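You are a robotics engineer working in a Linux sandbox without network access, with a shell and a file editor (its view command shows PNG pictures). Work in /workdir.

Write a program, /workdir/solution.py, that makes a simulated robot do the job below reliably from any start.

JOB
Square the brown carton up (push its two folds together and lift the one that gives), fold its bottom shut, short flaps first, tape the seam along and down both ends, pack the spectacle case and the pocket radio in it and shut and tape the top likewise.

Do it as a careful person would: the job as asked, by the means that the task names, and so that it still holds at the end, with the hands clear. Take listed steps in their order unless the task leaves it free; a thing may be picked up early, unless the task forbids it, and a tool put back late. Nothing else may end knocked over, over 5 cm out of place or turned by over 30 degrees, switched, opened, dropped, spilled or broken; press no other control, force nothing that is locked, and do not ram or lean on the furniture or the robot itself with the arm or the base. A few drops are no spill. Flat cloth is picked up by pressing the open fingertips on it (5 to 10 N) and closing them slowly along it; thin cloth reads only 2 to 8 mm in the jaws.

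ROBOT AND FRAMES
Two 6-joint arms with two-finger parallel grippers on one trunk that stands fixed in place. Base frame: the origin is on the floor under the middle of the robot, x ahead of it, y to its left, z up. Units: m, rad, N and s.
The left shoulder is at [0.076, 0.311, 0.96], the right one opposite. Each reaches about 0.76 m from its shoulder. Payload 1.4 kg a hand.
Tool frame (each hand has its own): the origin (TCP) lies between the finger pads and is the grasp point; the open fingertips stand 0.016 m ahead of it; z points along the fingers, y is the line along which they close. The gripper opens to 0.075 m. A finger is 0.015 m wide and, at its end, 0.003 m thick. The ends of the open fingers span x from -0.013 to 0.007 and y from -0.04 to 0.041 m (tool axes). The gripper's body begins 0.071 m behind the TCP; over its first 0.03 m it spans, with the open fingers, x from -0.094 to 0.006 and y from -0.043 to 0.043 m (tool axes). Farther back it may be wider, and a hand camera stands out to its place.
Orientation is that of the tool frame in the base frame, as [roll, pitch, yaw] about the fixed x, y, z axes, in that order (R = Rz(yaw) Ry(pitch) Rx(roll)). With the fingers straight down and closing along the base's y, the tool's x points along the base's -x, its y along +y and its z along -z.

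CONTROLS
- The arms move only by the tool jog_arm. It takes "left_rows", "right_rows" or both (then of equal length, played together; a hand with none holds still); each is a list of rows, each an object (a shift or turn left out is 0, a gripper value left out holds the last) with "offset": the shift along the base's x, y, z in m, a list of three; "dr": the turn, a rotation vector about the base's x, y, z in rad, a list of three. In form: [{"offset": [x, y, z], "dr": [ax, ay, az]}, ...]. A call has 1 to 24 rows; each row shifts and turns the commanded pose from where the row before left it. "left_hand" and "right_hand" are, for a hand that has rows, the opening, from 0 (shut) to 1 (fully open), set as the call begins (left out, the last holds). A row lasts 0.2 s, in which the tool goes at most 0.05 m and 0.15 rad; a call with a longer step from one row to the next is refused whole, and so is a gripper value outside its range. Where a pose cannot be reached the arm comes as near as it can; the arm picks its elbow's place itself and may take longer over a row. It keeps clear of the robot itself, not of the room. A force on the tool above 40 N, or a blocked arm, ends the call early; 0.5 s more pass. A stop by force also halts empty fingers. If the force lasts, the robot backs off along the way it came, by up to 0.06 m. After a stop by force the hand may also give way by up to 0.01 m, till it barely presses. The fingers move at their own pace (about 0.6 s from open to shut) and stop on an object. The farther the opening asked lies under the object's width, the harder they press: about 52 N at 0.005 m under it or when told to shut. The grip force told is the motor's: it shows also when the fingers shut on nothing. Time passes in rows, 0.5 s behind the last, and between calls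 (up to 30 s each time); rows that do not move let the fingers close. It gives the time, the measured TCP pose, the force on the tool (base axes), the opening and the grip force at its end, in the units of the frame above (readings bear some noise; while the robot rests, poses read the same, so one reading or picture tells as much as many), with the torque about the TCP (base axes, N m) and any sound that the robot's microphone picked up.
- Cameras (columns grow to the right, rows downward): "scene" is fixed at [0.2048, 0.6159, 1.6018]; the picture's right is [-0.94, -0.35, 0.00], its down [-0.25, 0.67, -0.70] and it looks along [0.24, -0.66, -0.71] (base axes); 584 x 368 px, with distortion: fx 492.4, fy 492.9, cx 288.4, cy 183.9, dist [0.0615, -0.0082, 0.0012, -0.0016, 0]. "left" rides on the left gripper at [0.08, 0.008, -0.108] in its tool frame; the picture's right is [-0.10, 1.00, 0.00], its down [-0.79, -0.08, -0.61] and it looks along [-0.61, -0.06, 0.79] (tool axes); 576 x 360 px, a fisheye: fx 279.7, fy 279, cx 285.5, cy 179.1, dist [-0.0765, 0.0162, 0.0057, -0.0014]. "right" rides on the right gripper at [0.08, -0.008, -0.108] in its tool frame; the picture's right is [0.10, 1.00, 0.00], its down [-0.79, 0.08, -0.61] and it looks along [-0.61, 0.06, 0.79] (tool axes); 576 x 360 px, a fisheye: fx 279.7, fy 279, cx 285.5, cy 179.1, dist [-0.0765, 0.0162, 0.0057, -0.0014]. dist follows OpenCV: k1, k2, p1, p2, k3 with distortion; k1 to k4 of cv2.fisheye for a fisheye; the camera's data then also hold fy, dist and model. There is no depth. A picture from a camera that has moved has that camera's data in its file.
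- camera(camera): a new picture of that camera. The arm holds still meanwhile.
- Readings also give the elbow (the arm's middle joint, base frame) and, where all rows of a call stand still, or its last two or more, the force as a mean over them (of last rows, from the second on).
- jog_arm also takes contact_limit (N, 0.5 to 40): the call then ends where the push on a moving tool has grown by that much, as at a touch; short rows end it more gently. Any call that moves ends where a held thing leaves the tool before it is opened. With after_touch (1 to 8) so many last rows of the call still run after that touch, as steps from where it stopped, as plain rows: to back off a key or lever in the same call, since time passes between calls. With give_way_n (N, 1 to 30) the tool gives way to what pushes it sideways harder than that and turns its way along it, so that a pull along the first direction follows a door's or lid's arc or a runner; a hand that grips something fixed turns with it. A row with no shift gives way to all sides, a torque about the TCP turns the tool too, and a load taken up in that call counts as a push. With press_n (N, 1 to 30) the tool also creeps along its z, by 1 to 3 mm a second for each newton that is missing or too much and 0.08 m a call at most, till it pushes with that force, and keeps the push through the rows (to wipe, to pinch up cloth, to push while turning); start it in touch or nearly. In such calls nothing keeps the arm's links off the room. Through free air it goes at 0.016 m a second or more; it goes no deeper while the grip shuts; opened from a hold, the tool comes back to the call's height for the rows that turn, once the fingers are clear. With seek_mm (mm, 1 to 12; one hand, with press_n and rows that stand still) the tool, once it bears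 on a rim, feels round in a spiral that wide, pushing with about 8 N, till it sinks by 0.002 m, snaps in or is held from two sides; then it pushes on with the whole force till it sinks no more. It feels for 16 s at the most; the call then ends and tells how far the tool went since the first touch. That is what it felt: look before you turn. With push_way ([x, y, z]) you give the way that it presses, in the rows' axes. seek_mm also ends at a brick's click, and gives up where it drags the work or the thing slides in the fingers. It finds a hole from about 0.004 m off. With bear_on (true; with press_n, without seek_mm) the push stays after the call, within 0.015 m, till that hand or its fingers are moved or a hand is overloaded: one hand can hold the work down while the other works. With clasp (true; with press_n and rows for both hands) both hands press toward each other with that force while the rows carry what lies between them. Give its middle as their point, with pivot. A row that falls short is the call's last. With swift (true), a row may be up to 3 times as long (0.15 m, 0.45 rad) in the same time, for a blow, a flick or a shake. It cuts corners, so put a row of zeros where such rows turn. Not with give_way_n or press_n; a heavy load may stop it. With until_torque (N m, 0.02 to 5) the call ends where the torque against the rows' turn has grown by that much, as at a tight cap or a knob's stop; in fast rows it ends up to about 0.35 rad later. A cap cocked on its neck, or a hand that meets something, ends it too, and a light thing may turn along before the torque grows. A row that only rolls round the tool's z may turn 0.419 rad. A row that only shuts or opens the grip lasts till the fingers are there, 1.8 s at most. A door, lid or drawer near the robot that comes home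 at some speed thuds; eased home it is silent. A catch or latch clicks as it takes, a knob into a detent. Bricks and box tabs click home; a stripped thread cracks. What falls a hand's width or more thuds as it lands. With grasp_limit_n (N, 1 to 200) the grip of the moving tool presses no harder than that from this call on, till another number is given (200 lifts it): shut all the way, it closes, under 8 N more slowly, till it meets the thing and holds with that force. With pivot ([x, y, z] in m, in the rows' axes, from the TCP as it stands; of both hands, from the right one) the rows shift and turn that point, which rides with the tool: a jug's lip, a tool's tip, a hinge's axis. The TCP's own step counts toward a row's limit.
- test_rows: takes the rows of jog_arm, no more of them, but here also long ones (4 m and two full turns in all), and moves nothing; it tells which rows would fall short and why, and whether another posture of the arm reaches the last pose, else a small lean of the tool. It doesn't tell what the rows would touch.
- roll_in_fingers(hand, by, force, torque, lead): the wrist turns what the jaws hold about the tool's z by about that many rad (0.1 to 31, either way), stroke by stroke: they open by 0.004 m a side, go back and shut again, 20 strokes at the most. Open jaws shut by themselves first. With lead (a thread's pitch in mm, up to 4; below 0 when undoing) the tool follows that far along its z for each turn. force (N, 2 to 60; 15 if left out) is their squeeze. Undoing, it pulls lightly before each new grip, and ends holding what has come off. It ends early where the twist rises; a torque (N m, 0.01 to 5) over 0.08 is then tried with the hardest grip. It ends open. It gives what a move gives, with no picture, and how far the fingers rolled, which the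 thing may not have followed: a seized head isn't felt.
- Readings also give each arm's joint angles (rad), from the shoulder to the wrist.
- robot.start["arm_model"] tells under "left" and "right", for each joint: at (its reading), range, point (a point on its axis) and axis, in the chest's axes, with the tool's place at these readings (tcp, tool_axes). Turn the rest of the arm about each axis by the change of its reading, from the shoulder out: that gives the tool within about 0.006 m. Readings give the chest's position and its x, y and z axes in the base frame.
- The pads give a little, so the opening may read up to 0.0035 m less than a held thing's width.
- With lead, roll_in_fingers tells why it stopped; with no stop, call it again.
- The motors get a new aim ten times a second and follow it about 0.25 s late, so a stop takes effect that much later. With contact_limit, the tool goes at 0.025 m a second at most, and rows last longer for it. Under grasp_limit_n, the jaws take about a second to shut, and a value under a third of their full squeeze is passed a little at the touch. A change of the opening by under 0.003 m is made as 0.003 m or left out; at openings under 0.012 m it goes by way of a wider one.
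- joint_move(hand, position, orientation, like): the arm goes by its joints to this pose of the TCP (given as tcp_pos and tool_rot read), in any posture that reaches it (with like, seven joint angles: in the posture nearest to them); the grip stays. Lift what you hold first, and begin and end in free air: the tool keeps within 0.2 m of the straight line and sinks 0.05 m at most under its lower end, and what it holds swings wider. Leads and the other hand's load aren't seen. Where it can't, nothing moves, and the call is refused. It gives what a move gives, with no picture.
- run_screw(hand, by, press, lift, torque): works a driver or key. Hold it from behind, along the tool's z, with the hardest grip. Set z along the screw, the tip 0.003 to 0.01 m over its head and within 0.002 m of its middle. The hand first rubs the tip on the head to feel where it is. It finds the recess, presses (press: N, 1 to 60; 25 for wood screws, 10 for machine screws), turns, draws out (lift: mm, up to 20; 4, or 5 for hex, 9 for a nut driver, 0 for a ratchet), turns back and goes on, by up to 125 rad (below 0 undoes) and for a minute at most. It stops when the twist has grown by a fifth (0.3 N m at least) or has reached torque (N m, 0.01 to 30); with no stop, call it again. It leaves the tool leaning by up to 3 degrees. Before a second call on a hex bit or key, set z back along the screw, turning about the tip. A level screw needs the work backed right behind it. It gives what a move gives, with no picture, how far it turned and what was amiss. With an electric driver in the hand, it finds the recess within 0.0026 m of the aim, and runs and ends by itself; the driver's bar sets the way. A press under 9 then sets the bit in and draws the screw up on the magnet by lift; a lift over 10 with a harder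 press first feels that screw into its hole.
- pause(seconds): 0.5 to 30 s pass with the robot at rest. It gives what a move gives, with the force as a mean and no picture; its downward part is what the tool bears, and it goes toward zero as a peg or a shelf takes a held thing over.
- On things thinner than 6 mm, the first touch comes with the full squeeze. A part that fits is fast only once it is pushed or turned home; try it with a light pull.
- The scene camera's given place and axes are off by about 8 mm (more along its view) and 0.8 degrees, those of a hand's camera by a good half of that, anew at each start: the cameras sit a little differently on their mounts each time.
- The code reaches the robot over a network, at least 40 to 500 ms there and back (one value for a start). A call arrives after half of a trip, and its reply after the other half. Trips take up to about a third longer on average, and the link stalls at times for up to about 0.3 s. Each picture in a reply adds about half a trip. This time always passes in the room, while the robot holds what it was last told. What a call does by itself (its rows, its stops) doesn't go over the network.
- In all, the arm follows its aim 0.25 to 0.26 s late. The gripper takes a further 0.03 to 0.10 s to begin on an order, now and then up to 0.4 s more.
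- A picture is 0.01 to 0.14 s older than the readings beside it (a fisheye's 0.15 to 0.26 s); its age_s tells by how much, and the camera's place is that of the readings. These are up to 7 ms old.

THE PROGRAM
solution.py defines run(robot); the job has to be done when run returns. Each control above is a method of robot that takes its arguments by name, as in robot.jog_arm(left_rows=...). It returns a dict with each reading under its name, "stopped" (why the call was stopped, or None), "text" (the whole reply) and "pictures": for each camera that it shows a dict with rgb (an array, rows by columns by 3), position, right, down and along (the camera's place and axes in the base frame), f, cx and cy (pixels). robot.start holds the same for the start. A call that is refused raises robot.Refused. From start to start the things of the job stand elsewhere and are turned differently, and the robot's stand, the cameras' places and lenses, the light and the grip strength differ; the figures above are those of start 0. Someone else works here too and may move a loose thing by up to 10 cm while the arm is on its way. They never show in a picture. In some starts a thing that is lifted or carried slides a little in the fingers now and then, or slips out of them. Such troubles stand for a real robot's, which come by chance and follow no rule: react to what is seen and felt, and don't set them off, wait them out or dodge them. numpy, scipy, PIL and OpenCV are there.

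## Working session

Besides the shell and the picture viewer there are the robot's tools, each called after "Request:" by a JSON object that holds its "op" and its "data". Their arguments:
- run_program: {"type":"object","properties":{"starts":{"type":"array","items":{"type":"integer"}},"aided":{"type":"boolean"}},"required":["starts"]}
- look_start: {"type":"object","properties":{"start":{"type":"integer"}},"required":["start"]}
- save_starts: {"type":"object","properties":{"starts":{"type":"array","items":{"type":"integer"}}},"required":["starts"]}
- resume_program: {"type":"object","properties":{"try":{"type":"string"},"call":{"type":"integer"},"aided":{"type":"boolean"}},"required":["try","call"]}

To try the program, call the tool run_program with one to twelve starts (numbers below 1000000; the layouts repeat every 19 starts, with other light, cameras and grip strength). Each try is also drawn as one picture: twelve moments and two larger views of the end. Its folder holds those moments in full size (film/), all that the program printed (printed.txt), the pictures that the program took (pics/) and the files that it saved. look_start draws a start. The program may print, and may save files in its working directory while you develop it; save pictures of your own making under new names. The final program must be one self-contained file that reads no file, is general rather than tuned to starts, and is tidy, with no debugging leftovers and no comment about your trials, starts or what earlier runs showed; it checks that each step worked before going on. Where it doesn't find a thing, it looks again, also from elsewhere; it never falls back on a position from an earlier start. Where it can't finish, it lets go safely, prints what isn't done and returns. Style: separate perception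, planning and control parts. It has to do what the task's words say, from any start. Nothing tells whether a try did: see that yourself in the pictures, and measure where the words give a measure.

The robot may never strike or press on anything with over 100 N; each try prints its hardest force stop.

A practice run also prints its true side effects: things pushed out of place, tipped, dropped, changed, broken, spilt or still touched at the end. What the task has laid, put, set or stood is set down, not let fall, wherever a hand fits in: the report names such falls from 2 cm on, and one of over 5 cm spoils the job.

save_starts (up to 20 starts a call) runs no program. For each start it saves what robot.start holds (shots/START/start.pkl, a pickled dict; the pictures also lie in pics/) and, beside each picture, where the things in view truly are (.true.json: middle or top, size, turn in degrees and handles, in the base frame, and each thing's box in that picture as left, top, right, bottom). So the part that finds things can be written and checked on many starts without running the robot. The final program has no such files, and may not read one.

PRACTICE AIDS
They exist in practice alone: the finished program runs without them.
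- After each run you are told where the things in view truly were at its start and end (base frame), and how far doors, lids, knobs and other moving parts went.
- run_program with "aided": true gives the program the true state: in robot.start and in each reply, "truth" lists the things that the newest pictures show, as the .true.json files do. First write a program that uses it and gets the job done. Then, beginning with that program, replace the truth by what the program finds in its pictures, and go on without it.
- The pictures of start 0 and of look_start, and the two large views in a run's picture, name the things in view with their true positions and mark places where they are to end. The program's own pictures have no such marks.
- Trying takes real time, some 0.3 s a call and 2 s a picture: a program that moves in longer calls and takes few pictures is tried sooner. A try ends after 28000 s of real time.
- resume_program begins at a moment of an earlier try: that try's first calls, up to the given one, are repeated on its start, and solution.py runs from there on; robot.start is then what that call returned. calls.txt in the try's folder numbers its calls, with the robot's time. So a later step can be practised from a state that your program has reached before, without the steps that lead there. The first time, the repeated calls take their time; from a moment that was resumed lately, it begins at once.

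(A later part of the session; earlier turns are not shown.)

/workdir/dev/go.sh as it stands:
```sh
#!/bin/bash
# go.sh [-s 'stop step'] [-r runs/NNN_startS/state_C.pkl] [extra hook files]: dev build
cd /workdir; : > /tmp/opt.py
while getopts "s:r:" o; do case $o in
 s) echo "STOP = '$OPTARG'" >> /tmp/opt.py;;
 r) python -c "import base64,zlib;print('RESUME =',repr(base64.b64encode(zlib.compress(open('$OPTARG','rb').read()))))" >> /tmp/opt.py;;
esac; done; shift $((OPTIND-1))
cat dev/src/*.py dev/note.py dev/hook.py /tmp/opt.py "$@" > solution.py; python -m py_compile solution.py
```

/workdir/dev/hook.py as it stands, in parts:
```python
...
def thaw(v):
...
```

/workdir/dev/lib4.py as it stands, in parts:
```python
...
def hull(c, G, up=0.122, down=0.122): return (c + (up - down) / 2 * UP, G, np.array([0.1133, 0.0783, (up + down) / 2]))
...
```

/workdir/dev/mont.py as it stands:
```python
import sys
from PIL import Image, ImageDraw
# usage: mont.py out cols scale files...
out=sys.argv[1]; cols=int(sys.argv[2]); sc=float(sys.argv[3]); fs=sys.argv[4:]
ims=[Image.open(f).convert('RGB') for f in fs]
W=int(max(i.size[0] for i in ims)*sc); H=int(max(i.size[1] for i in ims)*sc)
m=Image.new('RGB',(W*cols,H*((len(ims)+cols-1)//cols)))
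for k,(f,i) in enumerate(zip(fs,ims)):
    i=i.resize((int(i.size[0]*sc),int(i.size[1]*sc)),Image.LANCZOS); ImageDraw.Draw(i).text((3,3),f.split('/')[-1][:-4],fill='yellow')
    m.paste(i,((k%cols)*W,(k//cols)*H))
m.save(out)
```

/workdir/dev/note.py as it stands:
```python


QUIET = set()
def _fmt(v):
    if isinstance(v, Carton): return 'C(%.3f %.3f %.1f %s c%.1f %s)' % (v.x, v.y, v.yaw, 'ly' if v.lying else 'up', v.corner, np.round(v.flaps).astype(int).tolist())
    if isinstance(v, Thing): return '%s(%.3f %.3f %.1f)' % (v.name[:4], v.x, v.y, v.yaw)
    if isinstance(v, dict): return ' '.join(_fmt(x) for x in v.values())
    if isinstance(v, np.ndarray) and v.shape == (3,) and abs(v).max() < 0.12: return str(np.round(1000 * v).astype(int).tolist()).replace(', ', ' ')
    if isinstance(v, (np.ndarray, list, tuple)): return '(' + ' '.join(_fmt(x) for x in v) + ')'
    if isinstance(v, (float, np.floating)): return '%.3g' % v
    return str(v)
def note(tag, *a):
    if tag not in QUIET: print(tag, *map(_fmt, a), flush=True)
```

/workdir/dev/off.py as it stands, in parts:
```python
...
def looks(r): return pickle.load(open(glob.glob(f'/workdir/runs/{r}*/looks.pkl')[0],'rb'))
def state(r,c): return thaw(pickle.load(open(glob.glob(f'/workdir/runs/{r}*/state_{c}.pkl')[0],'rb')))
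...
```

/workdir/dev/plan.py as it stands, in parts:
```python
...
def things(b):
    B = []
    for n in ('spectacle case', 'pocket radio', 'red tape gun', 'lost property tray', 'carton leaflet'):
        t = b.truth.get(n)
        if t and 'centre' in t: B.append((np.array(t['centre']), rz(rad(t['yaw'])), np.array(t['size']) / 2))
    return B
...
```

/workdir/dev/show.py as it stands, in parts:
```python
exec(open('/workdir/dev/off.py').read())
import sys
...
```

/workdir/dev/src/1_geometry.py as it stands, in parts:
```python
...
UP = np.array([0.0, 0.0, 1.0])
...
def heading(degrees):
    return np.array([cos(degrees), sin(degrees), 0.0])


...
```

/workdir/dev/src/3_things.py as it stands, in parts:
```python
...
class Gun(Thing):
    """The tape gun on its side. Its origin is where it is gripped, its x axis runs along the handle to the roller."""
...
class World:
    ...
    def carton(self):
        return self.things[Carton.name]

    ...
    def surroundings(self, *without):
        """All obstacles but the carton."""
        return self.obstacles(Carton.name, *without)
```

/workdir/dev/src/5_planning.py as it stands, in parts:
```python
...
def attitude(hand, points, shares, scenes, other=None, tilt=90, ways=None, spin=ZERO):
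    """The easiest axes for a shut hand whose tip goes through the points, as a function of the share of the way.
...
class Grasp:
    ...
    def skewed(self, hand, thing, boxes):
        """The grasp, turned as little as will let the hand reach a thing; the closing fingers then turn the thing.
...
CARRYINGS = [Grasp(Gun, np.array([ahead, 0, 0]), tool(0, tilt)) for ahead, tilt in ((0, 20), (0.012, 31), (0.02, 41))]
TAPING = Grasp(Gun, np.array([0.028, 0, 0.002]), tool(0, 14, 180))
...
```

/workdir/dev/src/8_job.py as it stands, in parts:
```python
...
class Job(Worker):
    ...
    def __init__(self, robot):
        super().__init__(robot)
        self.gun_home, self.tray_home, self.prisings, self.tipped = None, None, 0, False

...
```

```bash
cd /workdir; for r in 104_start61 109_start66 109_start71 109_start72; do echo == $r; grep -n "TROUBLE\|look.*Gun" runs/$r/detail.txt | cut -c1-170 | head -14; done; sed -n '/^class Eyes/,$p' dev/src/4_perception.py; cat dev/off.py
```

```text
== 104_start61
335:#613 TROUBLE ['seal', 'take']
== 109_start66
137:#239 TROUBLE ['seal', 'take', 'follow_']
== 109_start71
347:#620 TROUBLE ['seal', 'take', 'follow_']
== 109_start72
150:#285 TROUBLE ['seal', 'take', 'follow_']
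# offline: all src + hook helpers
import sys,glob,pickle,json,time
OFFLINE=1
for f in sorted(glob.glob('/workdir/dev/src/*.py'))+['/workdir/dev/note.py','/workdir/dev/hook.py']: exec(compile(open(f).read(),f,'exec'))
def looks(r): return pickle.load(open(glob.glob(f'/workdir/runs/{r}*/looks.pkl')[0],'rb'))
def state(r,c): return thaw(pickle.load(open(glob.glob(f'/workdir/runs/{r}*/state_{c}.pkl')[0],'rb')))
from PIL import Image
def views_of(r, look):
    """rebuild the View objects of a logged look"""
    d = glob.glob(f'/workdir/runs/{r}*/')[0]; files = sorted(glob.glob(d + 'pics/*.png'), key=lambda f: int(os.path.basename(f).split('_')[0]))
    calls = [l.split() for l in open(d + 'calls.txt') if l.strip().endswith('camera')]; calls = [int(c[0]) for c in calls]
    files = [f for f in files if int(os.path.basename(f).split('_')[0]) > 0]
    of = dict(zip(calls[::-1], files[::-1])); cal = thaw(look['cal']); out = []
    for raw in look['views']:
        f = of[raw['call']] if raw['call'] else d + 'pics/000_%s.png' % raw['name']
        assert raw['name'] in f, (f, raw['name'], raw['call'])
        pic = dict(raw['lens'], rgb=np.array(Image.open(f).convert('RGB'))); J = {h: read_joints(raw['reading'], h) for h in HANDS}
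        v = View(raw['name'], pic, J.get(raw['name']), np.vstack([ARMS[h].spheres(J[h], raw['shapes'][h]) for h in HANDS]), raw['tint']); v.raw = raw; v.file = f
        out.append(cal.correct(v))
    return out, cal
def cal_pose(cal, reading, hand):
    o, s = cal.offsets(hand); t, a = ARMS[hand].pose(read_joints(reading, hand) + o); return t + s, a
def draw(view, things, scale=2, screens=(), reach=4):
    I = cv2.resize(view.lens['rgb'][..., ::-1], None, fx=scale, fy=scale, interpolation=cv2.INTER_CUBIC)
    for th, col in zip(things, ((255, 255, 0), (255, 0, 255), (0, 255, 255))):
        B = th.parts(); m = edge_marks(B)
        for p in view.project(mark_points(B, *m[:2])):
            if abs(p).max() < 2000: cv2.circle(I, tuple(np.round(scale * (p + .5) - .5).astype(int)), 0, col)
    if things and reach:
        for p in match_outline(view, things[0], edge_marks(core_of(things[0])), list(screens), reach).pixels: cv2.circle(I, tuple(np.round(scale * (p + .5) - .5).astype(int)), 1, (0, 255, 0))
    return I
```

```bash
cd /workdir; cat dev/src/6_control.py | sed -n 1,215p
```

```text
# ======================================================================================================================
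# Control
# ======================================================================================================================
class Arms:
    """Drives the soft arms. Their commands lead the aims by what the wanted force, the load and friction take."""
    MOST_BIAS, MOST_LEAD = np.array([0.04, 0.04, 0.04, 0.1, 0.1, 0.1]), 0.115

    def __init__(self, robot, calibration):
        self.robot, self.calibration, self.reading = robot, calibration, robot.start
        self.command = {hand: read_pose(self.reading, hand) for hand in HANDS}
        self.aim = {hand: Aim(*self.pose(hand), at=ZERO) for hand in HANDS}
        self.bias = {hand: np.zeros(6) for hand in HANDS}
        self.load = {hand: None for hand in HANDS}
        self.sounds, self.adrift = '', set()

    def pose(self, hand):
        offsets, shift = self.calibration.offsets(hand)
        tcp, axes = ARMS[hand].pose(read_joints(self.reading, hand) + offsets)
        return tcp + shift, axes

    def point(self, hand, at=TIP):
        tcp, axes = self.pose(hand)
        return tcp + axes @ at

    def joints(self, hand):
        return ARMS[hand].solve(*self.pose(hand))[0]

    def gap(self, hand):
        return self.reading[hand + '_finger_gap']

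    def grips(self, hand, kind):
        """Whether the fingers are as far apart as such a thing is wide, or a little more if it sits askew."""
        return -0.006 < self.gap(hand) - kind.width < 0.2 * kind.width + 0.002

    def shape(self, hand, gap=0.0):
        """Spheres round the hand and what it carries, in the tool frame."""
        return self.load[hand].shape() if self.load[hand] else hand_spheres(max(gap, self.gap(hand)))

    def spheres(self, hand):
        return ARMS[hand].spheres(self.joints(hand), self.shape(hand))

    def held(self, hand):
        return self.load[hand].held(*self.pose(hand))

    def call(self, control, **arguments):
        try:
            reply = getattr(self.robot, control)(**arguments)
        except self.robot.Refused as refusal:
            raise Trouble(f'the robot refused a call: {refusal}') from None
        if 'left_tcp_pos' in reply:
            self.reading = reply
        self.sounds += str(reply.get('heard', ''))
        return reply

    def wait(self, seconds):
        self.call('pause', seconds=seconds)

    def move(self, control, **arguments):
        """A call that moves the arms. If it falls short they sag off their commands, which are then only guessed."""
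        reply = self.call(control, **arguments)
        mishap = reply['stopped'] or '; '.join(f'{key}: {reply[key]}' for key in reply if 'out of reach' in key)
        if mishap:
            self.command, self.adrift = {hand: read_pose(self.reading, hand) for hand in HANDS}, set(HANDS)
            raise Trouble(mishap)

    def set_command(self, hand, command):
        """Sets a hand's command outright; the arm goes there by its joints."""
        self.move('joint_move', hand=hand, position=command[0].tolist(), like=self.reading[hand + '_joint angles'],
                  orientation=Rotation.from_matrix(command[1]).as_euler('xyz').tolist())
        self.command[hand] = command
        self.adrift.discard(hand)

    def anchor(self, hand):
        """Replaces a command that is only guessed by the one that holds the hand at its aim, if the robot will."""
        if hand in self.adrift:
            with suppress(Trouble):
                self.set_command(hand, self.lead(hand, self.aim[hand]))

    def jog(self, rows, **options):
        """Plays rows for the hands. At their end a mere load can make an arm count as blocked; that is undone."""
        wanted = dict(self.command)
        for hand in rows:
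            for row in rows[hand]:
                wanted[hand] = wanted[hand][0] + row['offset'], turned(np.array(row['dr'])) @ wanted[hand][1]
        try:
            self.move('jog_arm', **{hand + '_rows': rows[hand] for hand in rows}, **options)
        except Trouble as stop:
            sagging = [hand for hand in rows
                       if self.load[hand] and f'row {len(rows[hand])} ({hand} hand): the arm was blocked' in str(stop)]
            if not sagging:
                raise
            self.set_command(sagging[0], wanted[sagging[0]])
            self.follow({OTHER[sagging[0]]: [wanted[OTHER[sagging[0]]]]}, 0.01)
        self.command = wanted

    def follow(self, paths, step, **options):
        """Takes the commands of the hands through their lists of poses, in rows of at most `step`."""
        rows = {hand: [] for hand in paths}
        last = {hand: self.command[hand] for hand in paths}
        for poses in zip(*paths.values()):
            moves = [(to[0] - at[0], turn_between(at[1], to[1])) for at, to in zip(last.values(), poses)]
            count = int(max(max(norm(shift) / step, norm(turn) / 0.145) for shift, turn in moves)) + 1
            for hand, (shift, turn) in zip(paths, moves):
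                rows[hand] += [{'offset': (shift / count).tolist(), 'dr': (turn / count).tolist()}] * count
            last = dict(zip(paths, poses))
        for first in range(0, max(map(len, rows.values())), 24):
            self.jog({hand: rows[hand][first:first + 24] for hand in rows}, **options)

    def lead(self, hand, aim):
        """The command that brings the tool to an aim."""
        arm, load = ARMS[hand], self.load[hand]
        offsets, shift = self.calibration.offsets(hand)
        q = arm.solve(*aim.moved(-shift).pose())[0]
        ahead = self.bias[hand] - offsets + arm.lead(q, aim.at, aim.bearable(hand, self.MOST_LEAD).force)
        if load:
            ahead = ahead + arm.lead(q, load.in_tool(load.kind.MASS_CENTRE), load.kind.WEIGHT * UP)
        return arm.pose(np.clip(q + ahead, arm.LOW + 0.01, arm.HIGH - 0.01))

    def send(self, aims, step=0.02, **options):
        """Moves each hand through its list of aims. Gives how far each is off its last aim."""
        self.aim.update({hand: path[-1] for hand, path in aims.items()})
        self.follow({hand: [self.lead(hand, aim) for aim in path] for hand, path in aims.items()}, step, **options)
        return {hand: self.point(hand, path[-1].at) - path[-1].point for hand, path in aims.items()}

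    def learn(self, hand, excused=ZERO):
        """Takes most of the hand's error into its commands, but for the part that is due to what it touches."""
        wanted = ARMS[hand].solve(*self.aim[hand].moved(excused).pose())[0]
        self.bias[hand] = np.clip(self.bias[hand] + 0.7 * (wanted - self.joints(hand)), -self.MOST_BIAS, self.MOST_BIAS)

    def sweep(self, aims_at, values, step=0.02):
        """Moves the hands through the aims that a function gives them for each of the values."""
        stations = [aims_at(value) for value in values]
        return self.send({hand: [aims[hand] for aims in stations] for hand in stations[0]}, step)

    def track(self, aims_at, values, step=0.02, feel=ZERO):
        """Sweeps and learns; in the direction `feel` the hands' places are left to what they touch."""
        errors = self.sweep(aims_at, values, step)
        for hand, error in errors.items():
            self.learn(hand, feel * (error @ feel))
        return errors

    def reach(self, aims, step=0.02, within=0.003):
        """Goes straight to one aim for each hand, in free air, and trims."""
        for _ in range(3):
            errors = self.track(lambda _: aims, range(2), step)
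            if max(norm(error) for error in errors.values()) < within:
                break

    def grip(self, hand, gap, rows=5, **options):
        self.follow({hand: [self.command[hand]] * rows}, 0.01, **{hand + '_hand': gap / OPEN}, **options)

    def travel(self, hand, aim, boxes, gap=None):
        """Goes to an aim round the boxes and the other arm, slowly where they are near. The fingers go to `gap`."""
        self.anchor(hand)
        arm, here, shape, other = ARMS[hand], self.joints(hand), self.shape(hand, gap or 0.0), self.spheres(OTHER[hand])
        goal, margin = arm.solve(*aim.pose())
        way = route(arm, here, goal, shape, boxes, other)
        if margin < 0 or way is None:
            raise Trouble(f'the {hand} hand finds no way to {aim.point.round(2)}')
        joints = np.vstack([np.linspace(first, last, 150) for first, last in zip([here, *way], way)])
        tcp, axes = arm.pose(joints)
        moves = np.maximum(norm(np.diff(tcp, axis=0)), 0.3 * norm(turn_between(axes[:-1], axes[1:])))
        free = room(arm.spheres(joints[1:], shape), boxes, other).min(-1)
        rows = np.cumsum(moves / np.clip(0.55 * free, 0.014, 0.037))
        path = [Aim(tcp[k], axes[k], at=ZERO) for k in np.searchsorted(rows, np.arange(1, rows[-1]))]
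        self.bias[hand] = np.zeros(6)
        self.send({hand: path + [aim]}, 0.048, **({} if gap is None else {hand + '_hand': gap / OPEN}))


class Roller:
    """Runs the tape gun's roller over a carton by feel. `felt` is how far the carton has proved to be off its place."""

    def __init__(self, arms, seam):
        self.arms, self.seam, self.felt, self.error = arms, seam, ZERO, ZERO

    def roll(self, *stations, feel=ZERO, step=0.01, heed=0.008):
        """Rolls through the stations, feeling for the carton in the direction `feel`. Gives the sounds on the way."""
        def aims_at(station):
            aim = self.seam.rolling(*station)
            return {'right': aim.moved(self.felt, aim.force)}

        self.arms.sounds = ''
        self.error = self.arms.track(aims_at, stations * (2 if len(stations) == 1 else 1), step, feel)['right']
        self.felt = np.clip(self.felt + feel * np.clip(self.error @ feel, -heed, heed), -0.025, 0.025)
        note('roll', stations[-1], self.error @ self.seam.carton.axes, self.felt @ self.seam.carton.axes, np.degrees(turn_between(self.seam.rolling(*stations[-1]).axes, self.arms.pose('right')[1]) @ self.seam.carton.axes).round(), (self.arms.reading['right_force'] @ self.seam.carton.axes).round(), self.arms.sounds)
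        if norm(self.error) > 0.045:
            raise Trouble('the roller has left its way')
        return self.arms.sounds

    def roll_each(self, stations, **options):
        return ''.join(self.roll(station, **options) for station in stations)


class Eyes:
    """Takes the pictures and keeps the world up to date with them."""

    def __init__(self, arms, world):
        self.arms, self.world, self.calibration, self.tints = arms, world, arms.calibration, {}

    def view(self, name, picture, reading):
        joints = {hand: read_joints(reading, hand) for hand in HANDS}
        shapes = {hand: hand_spheres(reading[hand + '_finger_gap']) for hand in HANDS}
        robot = np.vstack([ARMS[hand].spheres(joints[hand], shapes[hand]) for hand in HANDS])
        view = View(name, picture, joints.get(name), robot, self.tints.get(name))
        self.tints[name] = view.tint
        return self.calibration.correct(view)

    def shoot(self, names=HANDS + ('scene',)):
        self.arms.wait(0.5)
        return [self.view(name, self.arms.call('camera', camera=name)['pictures'][name], self.arms.reading)
                for name in names]

    def first_views(self):
        """New views and those from the start; the open fingers in them tell where the hands' cameras sit."""
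        start = self.arms.robot.start
```

```bash
cd /workdir; sed -n '/^class Eyes/,$p' dev/src/6_control.py | sed -n 20,200p; for r in 104_start61 109_start66 109_start71 109_start72 110_start1003 127_start1023 130_start1045 138_start1052; do echo == $r; grep -i "trouble" runs/$r/printed.txt | cut -c1-130; done
```

```text
    def first_views(self):
        """New views and those from the start; the open fingers in them tell where the hands' cameras sit."""
        start = self.arms.robot.start
        views = self.shoot()
        views += [self.view(name, picture, start) for name, picture in start['pictures'].items()]
        for hand in HANDS:
            self.calibration.mount[hand] = mount_shift(hand, [view for view in views if view.name == hand])
        return [self.calibration.correct(view) for view in views]

    def survey(self, views):
        """Looks for all things anywhere on the table. Tells whether those of the job were found."""
        things = [search(views, Carton(0.48, -0.2, -90, corner=2), (0.2, 0.35, 90))[0],
                  search(views, Gun(0.48, -0.45, 0), (0.2, 0.45, 180))[0]]
        for view in views:
            if view.name in HANDS:
                align(view, things)
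        sightings = self.calibration.fit(views, things, [], (14, 10, 7, 5, 3, 3))
        self.calibration.learn(sightings[0])
        things = [sighting.thing for sighting in sightings]
        views = [self.calibration.correct(view) for view in views]
        radio = search(views, Radio(0.48, 0.15, 0), (0.2, 0.3, 90))[0]
        things += [radio, search(views, Case(radio.x, radio.y, radio.yaw), (0.2, 0.2, 90))[0]]
        sightings = self.calibration.fit(views, things, [])
        self.calibration.learn(sightings[0])
        carton, gun, radio, case = (sighting.thing for sighting in sightings)
        tray = search(views, Tray(*(radio.place + case.place)[:2] / 2, case.yaw), (0.06, 0.06, 30))[0]
        leaflet = search(views, Leaflet(0.7, -0.15, -90), (0.18, 0.3, 40))[0]
        carton = carton.at(carton.place, wrap(carton.yaw + 90, 180) - 90)
        for thing in (carton, gun.at(gun.place, wrap(gun.yaw)), radio, case, tray, leaflet):
            self.world.put(thing)
        self.world.front = table_edge(views, np.array([0.05, -0.5, 0]), heading(0), 0.6 * heading(90))[0]
        corner = np.array([self.world.front + 0.02, tray.y + 0.62, 0])
        self.world.left = table_edge(views, corner, heading(-90), 0.15 * heading(0))[1]
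        note('survey', [s.agreement for s in sightings], self.world.things, self.world.front, self.world.left)
        return all(sighting.agreement > 0.42 for sighting in sightings)

    def sighting(self, views, guess, screens, spread=None):
        """Fits a thing to the views, after a search within a spread if one is given.

        Brown things behind a standing carton can draw its flaps away, so it is fitted once more, closely.
        """
        views = [self.calibration.correct(view) for view in views]
        guess = search(views, guess, spread, screens)[0] if spread else guess
        wide = self.calibration.fit(views, [guess], screens, (20, 14, 9, 6, 4, 3))[0]
        if not isinstance(guess, Carton) or guess.lying:
            return wide
        close = self.calibration.fit(views, [guess.at(wide.thing.place, wide.thing.yaw)], screens, (9, 6, 4, 3))[0]
        return close if close.agreement > wide.agreement - 0.03 else wide

    def locate(self, name, views, wary=False):
        """Fits a thing where it should be, else near there, in each state that it may be in. Tells if it was found.

        It takes more proof that the thing has another side up; in a wary look also that it is elsewhere.
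        """
        def credit(sighting):
            return sighting.worth + 0.06 * (sighting.thing.axes[2] @ expected.axes[2] > 0.7)

        expected, screens, found = self.world.things[name], self.world.surroundings(name), []
        screens += self.world.carton.parts() if name != Carton.name else []
        screens += [box for hand in HANDS if self.arms.load[hand] for box in self.arms.held(hand).parts()]
        states = (expected, *self.world.otherwise[name])
        for guesses, spread in ((states, None), (dict.fromkeys([*states, *expected.fallen()]), expected.roaming)):
            found += [self.sighting(views, guess, screens, spread) for guess in guesses]
            best = max(found, key=credit)
            note('locate', name, found[-len(guesses):])
            if best.worth > 0.78:
                break
        if best.worth < (0.72 if wary and best.thing.apart(expected) >= 0.02 else 0.55):
            return False
        self.calibration.learn(best)
        self.world.put(best.thing)
        return True

    def locate_load(self, hand, views):
        """Finds how a thing sits in the fingers. Tells whether it was seen."""
        reaches = (30, 20, 14, 9, 6, 4, 3)
        held, agreement, _, _ = self.calibration.fit(views, [self.arms.held(hand)], self.world.obstacles(), reaches)[0]
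        tcp, axes = self.arms.pose(hand)
        note('load', agreement, (tcp - held.centre) @ held.axes - self.arms.load[hand].point, np.degrees(turn_between(held.axes.T @ axes, self.arms.load[hand].axes)))
        if agreement > 0.5:
            self.arms.load[hand] = Grasp(held.kind, (tcp - held.centre) @ held.axes, held.axes.T @ axes)
        return agreement > 0.5


== 104_start61
#613 TROUBLE ['seal', 'take']
Trouble: stopped in row 4 (right hand): the held thing left the tool; the commanded pose is now the measured one.
== 109_start66
#239 TROUBLE ['seal', 'take', 'follow_']
Trouble: stopped in row 4 (right hand): the held thing left the tool; the commanded pose is now the measured one.
== 109_start71
#620 TROUBLE ['seal', 'take', 'follow_']
Trouble: stopped in row 4 (right hand): the held thing left the tool; the commanded pose is now the measured one.
== 109_start72
#285 TROUBLE ['seal', 'take', 'follow_']
Trouble: stopped in row 4 (right hand): the held thing left the tool; the commanded pose is now the measured one.
== 110_start1003
Trouble: stopped in row 4 (right hand): the held thing left the tool; the commanded pose is now the measured one.
== 127_start1023
Trouble: stopped in row 4 (right hand): the held thing left the tool; the commanded pose is now the measured one.
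Trouble: stopped in row 5 (right hand): the held thing left the tool; the commanded pose is now the measured one.
== 130_start1045
Trouble: stopped in row 9 (right hand): the held thing left the tool; the commanded pose is now the measured one.
== 138_start1052
Trouble: stopped in row 8 (right hand): the held thing left the tool; the commanded pose is now the measured one.
Trouble: stopped in row 1 (right hand): the force on the tool passed its limit at 40 N (the readings are from after the stop); the
Trouble: stopped in row 6 (right hand): the held thing left the tool; the commanded pose is now the measured one.
```

```bash
cd /workdir; cp dev/final_5.py /tmp/final_5_backup.py; cp -r dev/src /tmp/src_final5; cp -r dev/src dev/src_final5; cat > /tmp/o.py <<'E'
QUIET.discard('look'); MOST = 2
E
dev/go.sh -s 'turning' /tmp/o.py; python dev/mont.py /tmp/m.png 3 1 runs/139_start1065/pics/32[6-8]_*.png runs/139_start1065/pics/43[6-8]_*.png; ls runs/139_start1065/pics/*.png | sed -n '70,110p' | xargs -n1 basename | tr '\n' ' '
```

```text
268_left.png 269_right.png 270_scene.png 273_left.png 274_right.png 275_scene.png 293_left.png 294_right.png 295_scene.png 299_left.png 300_right.png 301_scene.png 314_left.png 315_right.png 316_scene.png 319_left.png 320_right.png 321_scene.png 326_left.png 327_right.png 328_scene.png 333_left.png 334_right.png 335_scene.png 340_left.png 341_right.png 342_scene.png 347_left.png 348_right.png 349_scene.png 354_left.png 355_right.png 356_scene.png 361_left.png 362_right.png 363_scene.png 365_left.png 366_right.png 367_scene.png 372_left.png 373_right.png 
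```

Request:
{"op": "run_program", "data": {"starts": [1065], "aided": true}}

```text
start 1065: the program ran to its end; ended at 602 s after 300 calls; force stops 0; side effects: found tray was pushed out of place; picture: runs/140_start1065/film.png
truly, at the start (base frame, m): brown carton middle [0.514, -0.186, 0.737], turned -93.0 degrees; spectacle case middle [0.569, 0.103, 0.757], turned -68.0 degrees; brown carton inside top [0.475, -0.184, 0.813], turned -93.0 degrees; pocket radio middle [0.597, 0.026, 0.77], turned 18.0 degrees; brown carton back bottom flap middle [0.423, -0.331, 0.746], turned to 0.0 degrees (shut 90.0, open 0.0); brown carton front bottom flap middle [0.431, -0.181, 0.737], turned to 0.0 degrees (shut 90.0, open 0.0); brown carton left bottom flap middle [0.436, -0.146, 0.743], turned to 0.0 degrees (shut 90.0, open 0.0); brown carton back wall middle [0.506, -0.335, 0.746], turned to 178.0 degrees (shut 90.0, open 0.0); brown carton left wall middle [0.516, -0.151, 0.743], turned to 2.0 degrees (shut 90.0, open 0.0); brown carton back top flap middle [0.59, -0.34, 0.746], turned to 0.0 degrees (shut 90.0, open 0.0); brown carton front top flap middle [0.598, -0.19, 0.737], turned to 0.0 degrees (shut 90.0, open 0.0); brown carton left top flap middle [0.596, -0.155, 0.743], turned to 0.0 degrees (shut 90.0, open 0.0)
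truly, at the end (base frame, m): brown carton middle [0.431, -0.102, 0.856], turned -30.0 degrees; spectacle case middle [0.577, 0.205, 0.757], turned -83.0 degrees; pocket radio middle [0.583, 0.123, 0.77], turned 2.0 degrees; brown carton right wall middle [0.569, -0.094, 0.856], turned to 87.4 degrees (shut 90.0, open 0.0); brown carton left wall middle [0.376, 0.019, 0.856], turned to 87.4 degrees (shut 90.0, open 0.0); brown carton right top flap middle [0.569, -0.095, 0.777], turned to -0.0 degrees (shut 90.0, open 0.0); brown carton left top flap middle [0.377, 0.019, 0.777], turned to 1.3 degrees (shut 90.0, open 0.0); brown carton right bottom flap middle [0.537, -0.074, 0.894], turned to 96.0 degrees (shut 90.0, open 0.0); brown carton left bottom flap middle [0.408, -0.002, 0.895], turned to 95.3 degrees (shut 90.0, open 0.0); brown carton back wall middle [0.514, 0.027, 0.856], turned to 92.6 degrees (shut 90.0, open 0.0); brown carton back bottom flap middle [0.499, 0.001, 0.925], turned to 52.5 degrees (shut 90.0, open 0.0); brown carton front bottom flap middle [0.446, -0.076, 0.925], turned to 52.6 degrees (shut 90.0, open 0.0); brown carton front top flap middle [0.431, -0.102, 0.773], turned to 0.3 degrees (shut 90.0, open 0.0); brown carton back top flap middle [0.514, 0.026, 0.773], turned to 0.7 degrees (shut 90.0, open 0.0); red tape gun middle [0.797, -0.32, 0.764], turned 102.0 degrees; lost property tray middle [0.582, 0.165, 0.742], turned -85.0 degrees
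truly, parts that move: brown carton back bottom flap turns from 90 (shut) to 0 (open) degrees: 0 at the start, -9.1 to 90.3 on the way, 52.5 at the end; brown carton front bottom flap turns from 90 (shut) to 0 (open) degrees: 0 at the start, -2.1 to 90.4 on the way, 52.6 at the end; brown carton left bottom flap turns from 90 (shut) to 0 (open) degrees: 0 at the start, 0 to 157.4 on the way, 95.3 at the end; brown carton back wall turns from 90 (shut) to 0 (open) degrees: 178 at the start, 45 to 178 on the way, 92.6 at the end; brown carton left wall turns from 90 (shut) to 0 (open) degrees: 2 at the start, 2 to 135 on the way, 87.4 at the end; brown carton back top flap turns from 90 (shut) to 0 (open) degrees: 0 at the start, -0.9 to 2.8 on the way, 0.7 at the end; brown carton front top flap turns from 90 (shut) to 0 (open) degrees: 0 at the start, -2 to 4.7 on the way, 0.3 at the end; brown carton left top flap turns from 90 (shut) to 0 (open) degrees: 0 at the start, 0 to 4.6 on the way, 1.3 at the end
90 b:-0/-0/0/0 t:1/-0/0/0
#92 standing it    #98 look ok 0.95/4.8 C(0.490 -0.119 -86.9 ly c89.2 [0, 0, 3, 0]) ERR 10 -2 z0.814 y0.0 t0 c=90 b:-0/-0/0/0 t:1/-0/0/0
  #115 look ok 0.91/5.1 C(0.443 -0.142 -78.5 up c88.2 [-1, -1, 1, 0]) ERR 8 -2 z0.856 y0.7 t90 c=89 b:-0/-0/0/-1 t:1/-0/1/0
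#115 folding the    #121 look ok 0.91/4.6 C(0.444 -0.141 -78.7 up c87.8 [-5, -2, 0, -2]) ERR 9 -1 z0.856 y0.5 t90 c=89 b:-0/-0/0/-1 t:1/-0/1/0
  #148 look ok 0.88/4.5 C(0.447 -0.144 -79.2 up c87.2 [90, 87, -1, -1]) ERR 12 -3 z0.856 y0.2 t90 c=87 b:103/103/-1/-1 t:1/-0/1/0
  #168 look ok 0.91/4.6 C(0.448 -0.144 -79.0 up c87.0 [91, 88, -2, 34]) ERR 13 -4 z0.856 y0.4 t90 c=88 b:95/96/-1/34 t:1/-0/1/1
  #186 look ok 0.91/4.6 C(0.448 -0.142 -78.9 up c87.3 [91, 87, 31, 33]) ERR 13 -2 z0.856 y0.5 t90 c=88 b:95/96/33/34 t:1/-0/1/0
  #192 look ok 0.91/4.3 C(0.446 -0.145 -79.4 up c86.6 [91, 87, 32, 30]) ERR 11 -5 z0.856 y0.0 t90 c=88 b:95/96/33/34 t:1/-0/1/0
  #207 look ok 0.86/4.3,0.09/5.2 C(0.481 -0.105 -35.1 up c87.7 [91, 87, 32, 31]) ERR 12 -6 z0.856 y-0.1 t90 c=87 b:95/96/33/34 t:1/-0/0/0
  #214 look ok 0.74/4.3 0.74/4.3 C(0.480 -0.101 -34.9 up c89.0 [95, 86, 32, 34]) ERR 11 -2 z0.856 y0.0 t90 c=87 b:95/96/33/34 t:1/-0/0/0
  #230 look ok 0.83/4.5,0.84/4.5 C(0.480 -0.102 -35.1 up c87.7 [96, 85, 53, 53]) ERR 12 -2 z0.856 y-0.1 t90 c=87 b:95/96/53/52 t:1/-0/0/1
#230 laying the t   #234 look ok 0.58/8.2 0.58/8.2 tape(0.533 -0.682 33.7) 
  #239 look ok 0.81/5.8 tape(0.528 -0.685 30.7) ERR 11 -8 z0.764 y0.7 t0 
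  #258 look ok 0.78/5.5 tape(0.458 -0.600 39.7) ERR 11 -4 z0.764 y0.7 t0 
#258 taping the b   #264 look ok 0.67/5.5 0.67/5.5 tape(0.461 -0.596 39.6) ERR 14 0 z0.764 y0.6 t0 
  #272 STOP stopped in row 13 (right hand): the held thing left the tool; the commanded pose is now the measured one []
  #272 heard thud
#272 TROUBLE ['seal', 'tape', 'sight_gun', 'go', 'travel', 'follow_', 'jog', 'move']
Trouble: stopped in row 13 (right hand): the held thing left the tool; the commanded pose is now the measured one.
  #280 look ok 0.78/4.9 0.78/4.9 C(0.476 -0.099 -35.3 up c87.1 [94, 87, 52, 52]) ERR 8 1 z0.856 y-0.3 t90 c=87 b:95/96/53/52 t:1/-0/-/1
  #287 look ok 0.88/4.3 C(0.476 -0.104 -35.3 up c87.6 [94, 87, 53, 53]) ERR 8 -5 z0.856 y-0.1 t90 c=87 b:95/96/53/52 t:1/-0/0/1
  #300 look ok 0.89/4.2,0.89/4.2 C(0.479 -0.041 -31.0 up c87.7 [94, 87, 52, 53]) ERR 7 -3 z0.856 y-0.7 t90 c=87 b:95/96/53/52 t:1/-0/0/1
#300 TROUBLE ['seal', 'take', 'approach', 'go', 'travel']
end #300 t=600 cpu=71
```

View /tmp/m.png

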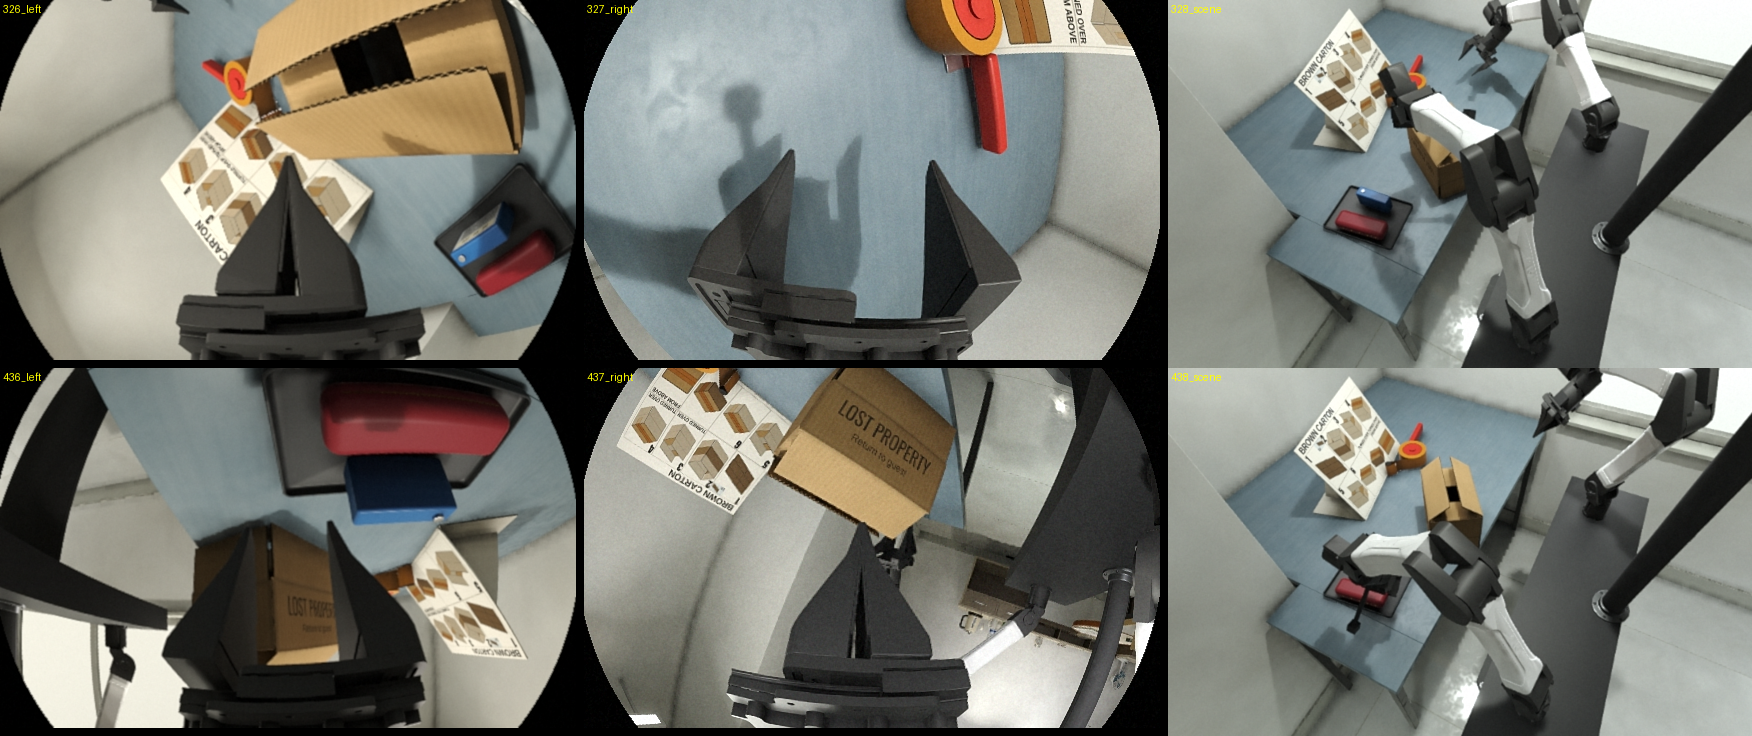

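```bash
cd /workdir; sed -n '/^def tool/,/^def /p;/^def maximise/,/^def /p' dev/src/1_geometry.py; cat dev/src/2_robot.py | sed -n 1,105p; sed -n '/^def drawing_for/,/^def nominal/p' dev/src/5_planning.py; ls runs/140_start1065
```

```text
def tool(yaw, tilt, roll=0):
    """Tool axes: fingers down, then rolled about themselves and swung out by tilt toward the heading yaw."""
    return yawed(yaw) @ about(1, -np.radians(tilt)) @ yawed(roll) @ np.diag([-1.0, 1.0, -1.0])


def span(low, high):
def maximise(score, start, spread, count=64, rounds=8):
    """Cross-entropy search; score takes rows of parameters. Gives the best score and its parameters."""
    rng = np.random.default_rng(0)
    mean, spread = np.array(start, float), np.array(spread, float)
    best = (-np.inf, mean)
    for _ in range(rounds):
        samples = mean + spread * rng.normal(size=(count, len(mean)))
        samples[0] = best[1]
        scores = score(samples)
        elite = np.argsort(-scores)[:count // 8]
        best = (scores[elite[0]], samples[elite[0]])
        mean, spread = samples[elite].mean(0), 0.7 * samples[elite].std(0) + 0.3 * spread
    return best


# ======================================================================================================================
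# The robot's model
# ======================================================================================================================
HANDS = ('left', 'right')
OTHER = {'left': 'right', 'right': 'left'}
SIDES = {'left': -1, 'right': 1}
OPEN = 0.075
TIP = np.array([-0.003, 0.0, 0.016])
TRUNK, MAST = span((-0.3, -0.39, 0), (0.163, 0.39, 0.893)), span((-0.08, -0.05, 0), (0.03, 0.05, 1.7))
BODY = [TRUNK, MAST] + [span((0.0, y - 0.06, 0), (0.12, y + 0.06, 1.03)) for y in (-0.3, 0.3)]


class Arm:
    """Joints: a yaw, three pitches, the wrist's yaw and its roll. At zero the upper arm stands, the rest is level."""
    LOW = np.array([-2.58, -1.536, -1.25, -1.536, -1.5, -2.06])
    HIGH = np.array([2.58, 2.06, 1.483, 1.536, 1.5, 2.06])
    STIFFNESS = np.array([80.0, 80.0, 80.0, 10.0, 10.0, 10.0])
    SHOULDER, UPPER, FORE, WRIST = 0.02, 0.264, np.array([0.245, 0.0, 0.06]), 0.074
    FLANGE = np.array([[0.0, 0.0, 1.0], [0.0, 1.0, 0.0], [-1.0, 0.0, 0.0]])
    TCP = np.array([0.044, 0.0, 0.1663])
    LINK_RADII = np.array([0.036, 0.04, 0.04, 0.045, 0.05])

    def __init__(self, base):
        self.base = np.array(base)

    def chain(self, q):
        """The TCP, the tool's axes, and a point and the direction of each joint's axis."""
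        plane = about(2, q[..., 0])
        upper, fore, link = (plane @ about(1, q[..., 1:k].sum(-1)) for k in (2, 3, 4))
        shoulder = self.base + self.SHOULDER * plane[..., 0]
        elbow = shoulder + self.UPPER * upper[..., 2]
        wrist = elbow + fore @ self.FORE
        flange = wrist + self.WRIST * link[..., 0]
        axes = link @ about(2, q[..., 4]) @ about(0, q[..., 5]) @ self.FLANGE
        points = np.stack([0 * shoulder + self.base, shoulder, elbow, wrist, flange, flange], -2)
        ways = np.stack([plane[..., 2], plane[..., 1], plane[..., 1], plane[..., 1], link[..., 2], axes[..., 2]], -2)
        return flange + axes @ self.TCP, axes, points, ways

    def pose(self, q):
        return self.chain(q)[:2]

    def solve(self, tcp, axes):
        """The joint angles for a pose, and by how much they stay within their ranges."""
        flange = tcp - axes @ self.TCP - self.base
        yaw = np.arctan2(flange[..., 1], flange[..., 0])
        m = about(2, -yaw) @ axes @ self.FLANGE.T
        pitch = np.arctan2(-m[..., 2, 0], m[..., 0, 0])
        out = norm(flange[..., :2]) - self.SHOULDER - self.WRIST * np.cos(pitch)
        up = flange[..., 2] + self.WRIST * np.sin(pitch)
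        a, b, c = self.UPPER, norm(self.FORE), np.hypot(out, up)
        bend = np.arccos(np.clip((c * c - a * a - b * b) / (2 * a * b), -1, 1))
        shoulder = np.arctan2(out, up) - np.arctan2(b * np.sin(bend), a + b * np.cos(bend))
        elbow = bend - np.pi / 2 + np.arctan2(self.FORE[2], self.FORE[0])
        q = np.stack([yaw, shoulder, elbow, wrap(pitch - shoulder - elbow, 2 * np.pi),
                      np.arcsin(np.clip(m[..., 1, 0], -1, 1)), np.arctan2(-m[..., 1, 2], m[..., 1, 1])], -1)
        return q, np.minimum(np.minimum(q - self.LOW, self.HIGH - q).min(-1), 10 * (a + b - c))

    def lead(self, q, at, force):
        """How far the joints' aims must lie ahead of q for the tool's point `at` to push with a force."""
        tcp, axes, points, ways = self.chain(q)
        return np.cross(ways, (tcp + axes @ at)[..., None, :] - points) @ force / self.STIFFNESS

    def spheres(self, q, hand):
        """Spheres round the hand (given in its own frame) and the links, in the base frame."""
        tcp, axes, points, ways = self.chain(q)
        elbow, wrist = points[..., 2, :], points[..., 3, :]
        motor = points[..., 4, :] + 0.055 * ways[..., 4, :]
        links = np.stack([motor] + [wrist + (elbow - wrist) * t for t in np.linspace(0, 1, 4)], -2)
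        centres = np.concatenate([tcp[..., None, :] + hand[:, :3] @ np.swapaxes(axes, -1, -2), links], -2)
        radii = np.broadcast_to(np.r_[hand[:, 3], self.LINK_RADII][:, None], centres.shape[:-1] + (1,))
        return np.concatenate([centres, radii], -1)


ARMS = {'left': Arm((0.06, 0.3, 0.96)), 'right': Arm((0.06, -0.3, 0.96))}


def read_pose(reading, hand):
    return np.array(reading[hand + '_tcp_pos']), Rotation.from_euler('xyz', reading[hand + '_tool_rot']).as_matrix()


def read_joints(reading, hand):
    return ARMS[hand].solve(*read_pose(reading, hand))[0]


def hand_spheres(gap):
    """Spheres that fill the wedge-shaped fingers, the gripper's body and the camera on its stalk."""
    fingers = ((0.0, (-0.022, 0.003), 0.002, 0.003), (-0.02, (-0.043, -0.02, 0.002), 0.005, 0.005),
               (-0.04, (-0.065, -0.035, 0.0), 0.009, 0.008), (-0.058, (-0.083, -0.045, -0.007), 0.015, 0.014))
    spheres = [(x, side * (gap / 2 + y), z, r) for z, xs, y, r in fingers for x in xs for side in (-1, 1)]
    spheres += [(x, y, -0.085, 0.016) for x in (-0.08, -0.045, -0.008) for y in (-0.033, 0, 0.033)]
    spheres += [(-0.044, 0, z, 0.034) for z in (-0.12, -0.15, -0.18)]
    return np.array(spheres + [(0.09, 0, -0.118, 0.018), (0.06, 0, -0.12, 0.008), (0.03, 0, -0.12, 0.008)])


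def tip_toward(axes, way):
    """The point of the shut fingertips that first meets a surface lying in that direction."""
    return TIP + np.array([0.005, 0.002, 0]) * np.clip(way @ axes / 0.25, -1, 1)


def camera_mount(hand):
    """The hand camera's place and its axes (right, down, along) in the tool frame."""
    side = SIDES[hand]
    return np.array([0.08, -0.008 * side, -0.108]), frame([-0.61, 0.06 * side, 0.79], [0.1 * side, 1, 0])


def drawing_for(item, carton, boxes):
    """The hand, and its aim as a function of the share of the way, for a fingertip that draws an item to its berth."""
    lead, across = 0.55 * item.half[0], 1.2 * Packing.BERTHS[type(item)][1]
    start = item.centre + lead * np.sign(item.along @ carton.along) * item.along + item.half[2] * UP
    goal = carton.place + carton.axes @ [HALF_LENGTH - item.half[0] + lead, across, start[2]]
    stations = ((0, 0.14), (0, 0.07), (0, 0.004), (1, 0.004), (1, 0.07), (1, 0.14))
    points, shares = [start + share * (goal - start) + up * UP for share, up in stations], [at[0] for at in stations]
    found = {hand: attitude(hand, points, shares, [boxes + carton.parts()] * len(points)) for hand in HANDS}
    hand = max(HANDS, key=lambda hand: found[hand][1])
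    return hand, lambda share: Aim(start + share * (goal - start), found[hand][0](share))


def nominal_packing(world):
calls.txt
detail.txt
film
film.png
looks.pkl
pics
printed.txt
solution.py
state_0.pkl
state_115.pkl
state_230.pkl
state_258.pkl
state_35.pkl
state_6.pkl
state_92.pkl
```

```bash
cd /workdir; cat > /tmp/t1.py <<'E'
exec(open('/workdir/dev/off.py').read())
S = state('140', 258); W = S['job']['world']; print(W.things['leaflet'], W.front, S['job']['gun_home'])
L = looks('140')[-1]; W = thaw(L['world']); print(W.things['tape gun'], W.carton)
g = Gun(0.83+.01, -0.39, 102)
boxes = W.surroundings(Gun.name) + W.carton.hull()
def note(*a): pass
for dx in (0, -0.04, -0.08, -0.12, -0.16, -0.2):
    h = replace(g, x=g.x + dx); hub = h.centre + h.axes @ (Gun.ROLL + 0.028 * UP)
    ax, sc = attitude('right', [hub + 0.05 * UP, hub, hub - 0.05 * heading(0)], [0, 0, 1], [boxes] * 3)
    print(dx, hub.round(3), 'draw', round(sc, 2), ax(0)[:, 2].round(2), 'carry', [round(c.skewed('right', h, boxes)[1], 2) for c in CARRYINGS + [TAPING]])
E
python /tmp/t1.py
```

```text
Leaflet(x=np.float64(0.7713043150735076), y=np.float64(-0.25046594602276095), yaw=np.float64(-87.85144054171263)) 0.35 Gun(x=np.float64(0.5281067055001308), y=np.float64(-0.684959740364082), yaw=np.float64(30.697145070988825))
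Gun(x=np.float64(0.6313727739226983), y=np.float64(-0.20546732188670228), yaw=np.float64(-20.414363463390725)) Carton(x=np.float64(0.480534977715812), y=np.float64(-0.04029261559111897), yaw=np.float64(-31.039087342350086), lying=False, corner=np.float64(87.08657035635596), flaps=(np.float64(94.28139847108686), np.float64(86.53180267506653), np.float64(52.33053685690729), np.float64(52.064266604531255)), shut=False)
0 [ 0.791 -0.287  0.793] draw 1.32 [ 0.93  0.34 -0.17] carry [np.float64(-4.04), np.float64(-4.04), np.float64(-4.37), np.float64(-3.68)]
-0.04 [ 0.751 -0.287  0.793] draw 1.32 [ 0.84  0.31 -0.44] carry [np.float64(-2.94), np.float64(-2.95), np.float64(-3.31), np.float64(-2.59)]
-0.08 [ 0.711 -0.287  0.793] draw 1.32 [ 0.84  0.31 -0.44] carry [np.float64(-1.85), np.float64(-1.88), np.float64(-2.04), np.float64(-1.73)]
-0.12 [ 0.671 -0.287  0.793] draw 1.32 [ 0.84  0.31 -0.44] carry [np.float64(-1.1), np.float64(-1.15), np.float64(-1.42), np.float64(-1.31)]
-0.16 [ 0.631 -0.287  0.793] draw 1.32 [ 0.72  0.   -0.69] carry [np.float64(-0.45), np.float64(-0.5), np.float64(-0.61), np.float64(-0.78)]
-0.2 [ 0.591 -0.287  0.793] draw 1.32 [ 0.68 -0.25 -0.69] carry [np.float64(-0.04), np.float64(-0.14), np.float64(-0.22), np.float64(-0.23)]
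```

```bash
cd /workdir; for d in runs/1[0-4]*; do n=$(grep -h "t=.* taping the" $d/detail.txt 2>/dev/null | awk '{print $1}' | tr '\n' ' '); [ -n "$n" ] && echo "$(basename $d) $n"; done | tail -40 | tr '\n' ';'; sed -n '/^def search/,/^def /p' dev/src/4_perception.py; sed -n '/^class Item/,/^class Case/p' dev/src/3_things.py; sed -n '/^class Held/,/^class /p' dev/src/3_things.py
```

```text
100_start50 #257 #599 ;100_start51 #266 #611 ;100_start52 #239 #590 ;100_start55 #257 #604 ;100_start56 #227 ;103_start39 #258 #612 ;103_start40 #254 #602 ;103_start41 #262 #643 ;103_start47 #226 #571 ;103_start54 #257 #612 ;103_start75 #226 #572 ;104_start57 #234 #718 ;104_start58 #257 #605 ;104_start59 #257 #608 ;104_start60 #260 #627 ;104_start61 #255 #602 ;104_start62 #231 #596 ;104_start63 #225 #568 ;104_start65 #232 ;109_start66 #227 #613 ;109_start68 #227 #590 ;109_start69 #257 #626 ;109_start70 #255 #627 ;109_start71 #242 #609 ;109_start72 #273 #639 ;109_start73 #255 #620 ;109_start74 #293 #664 ;111_start1007 #229 ;115_start1007 #228 #609 ;115_start1010 #261 #621 ;116_start1007 #228 ;118_start1007 #609 ;120_start1007 #609 ;121_start1007 #609 ;123_start1012 #231 ;124_start1012 #612 ;128_start1034 #236 ;131_start1040 #242 ;131_start1044 #230 ;140_start1065 #258 ;def search(views, thing, spread, screens=()):
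    """Where about the views show the thing, given the spread of its x, y and yaw; and how well they show it there."""
    def rate(poses):
        return likeness(views, probes, poses, screens)

    probes, start = thing.probes(), np.array([thing.x, thing.y, thing.yaw])
    poses = start + np.array(spread) * np.random.default_rng(0).uniform(-1, 1, (int(300 + 2e4 * spread[0]), 3))
    poses[0] = start
    scores = rate(poses)
    tops = [maximise(rate, poses[k], [0.02, 0.02, 12], 48, 6) for k in np.argsort(-scores)[:3]]
    score, pose = max(tops, key=lambda top: top[0])
    yaws = pose[2] + spread[2] * np.linspace(-1, 1, 61)
    spun = np.column_stack([(pose + yawed(pose[2]) @ thing.HUB - yawed(yaws) @ thing.HUB)[:, :2], yaws])
    score, pose = maximise(rate, spun[np.argmax(rate(spun))], [0.008, 0.008, 4], 48, 4)
    return (thing.at(pose, pose[2]), score) if score > 1.04 * scores[0] + 0.02 else (thing, scores[0])


def align(view, things):
class Item(Thing):
    """A block-shaped thing that stands on a surface at height `base`; its x axis is its long one."""
    base: float = TABLE + 0.004
    lean: float = 0.0

    WEIGHT, SQUEEZE, MASS_CENTRE, roaming = 1.2, 25, ZERO, (0.2, 0.2, 90)

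    @property
    def centre(self):
        return self.place + (self.base + self.half[2]) * UP

    @property
    def axes(self):
        return yawed(self.yaw) @ about(0, np.radians(self.lean))

    @classmethod
    def own_spheres(cls):
        """Spheres round the item, and round where it may droop to in the fingers."""
        radius = min(cls.half[1:])
        length, width, height = np.subtract(cls.half, radius)
        xs, ys = np.linspace(-length, length, 4), np.unique([-width, width])
        centres = np.vstack([lattice(xs, ys, height), lattice(xs, ys, -height - 0.04)])
        return np.column_stack([centres, np.full(len(centres), radius)])

    @classmethod
    def own_parts(cls):
        return [Box(ZERO, np.eye(3), np.array(cls.half))]

    def parts(self):
        return placed(self.own_parts(), self.centre, self.axes)

    def probes(self):
        layers = [lattice(np.linspace(-0.88, 0.88, 9), (-0.6, 0, 0.6), level) * self.half for level in (2, 0.8)]
        return [(layer + (self.base - 0.4 * self.rounding) * UP, self.colour) for layer in layers]

    def fallen(self):
        return [kind(self.x, self.y, self.yaw) for kind in Item.__subclasses__() if kind.name == self.name]


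class Case(Item):
class Held:
    """A kind of thing between fingers that close along its y axis. It can slide there, and pivot about that axis."""
    colour, PLAIN, leeway = 'bright', 0.88, (0.01, 0.004, 0.008, 1.5, 10.0, 1.5)

    def __init__(self, kind, centre, axes):
        self.kind, self.centre, self.axes, self.rounding = kind, centre, axes, kind.rounding

    def varied(self, by):
        return Held(self.kind, self.centre + self.axes @ by[:3], self.axes @ turned(np.radians(by[3:])))

    def parts(self):
        return placed(self.kind.own_parts(), self.centre, self.axes)


class World:
```

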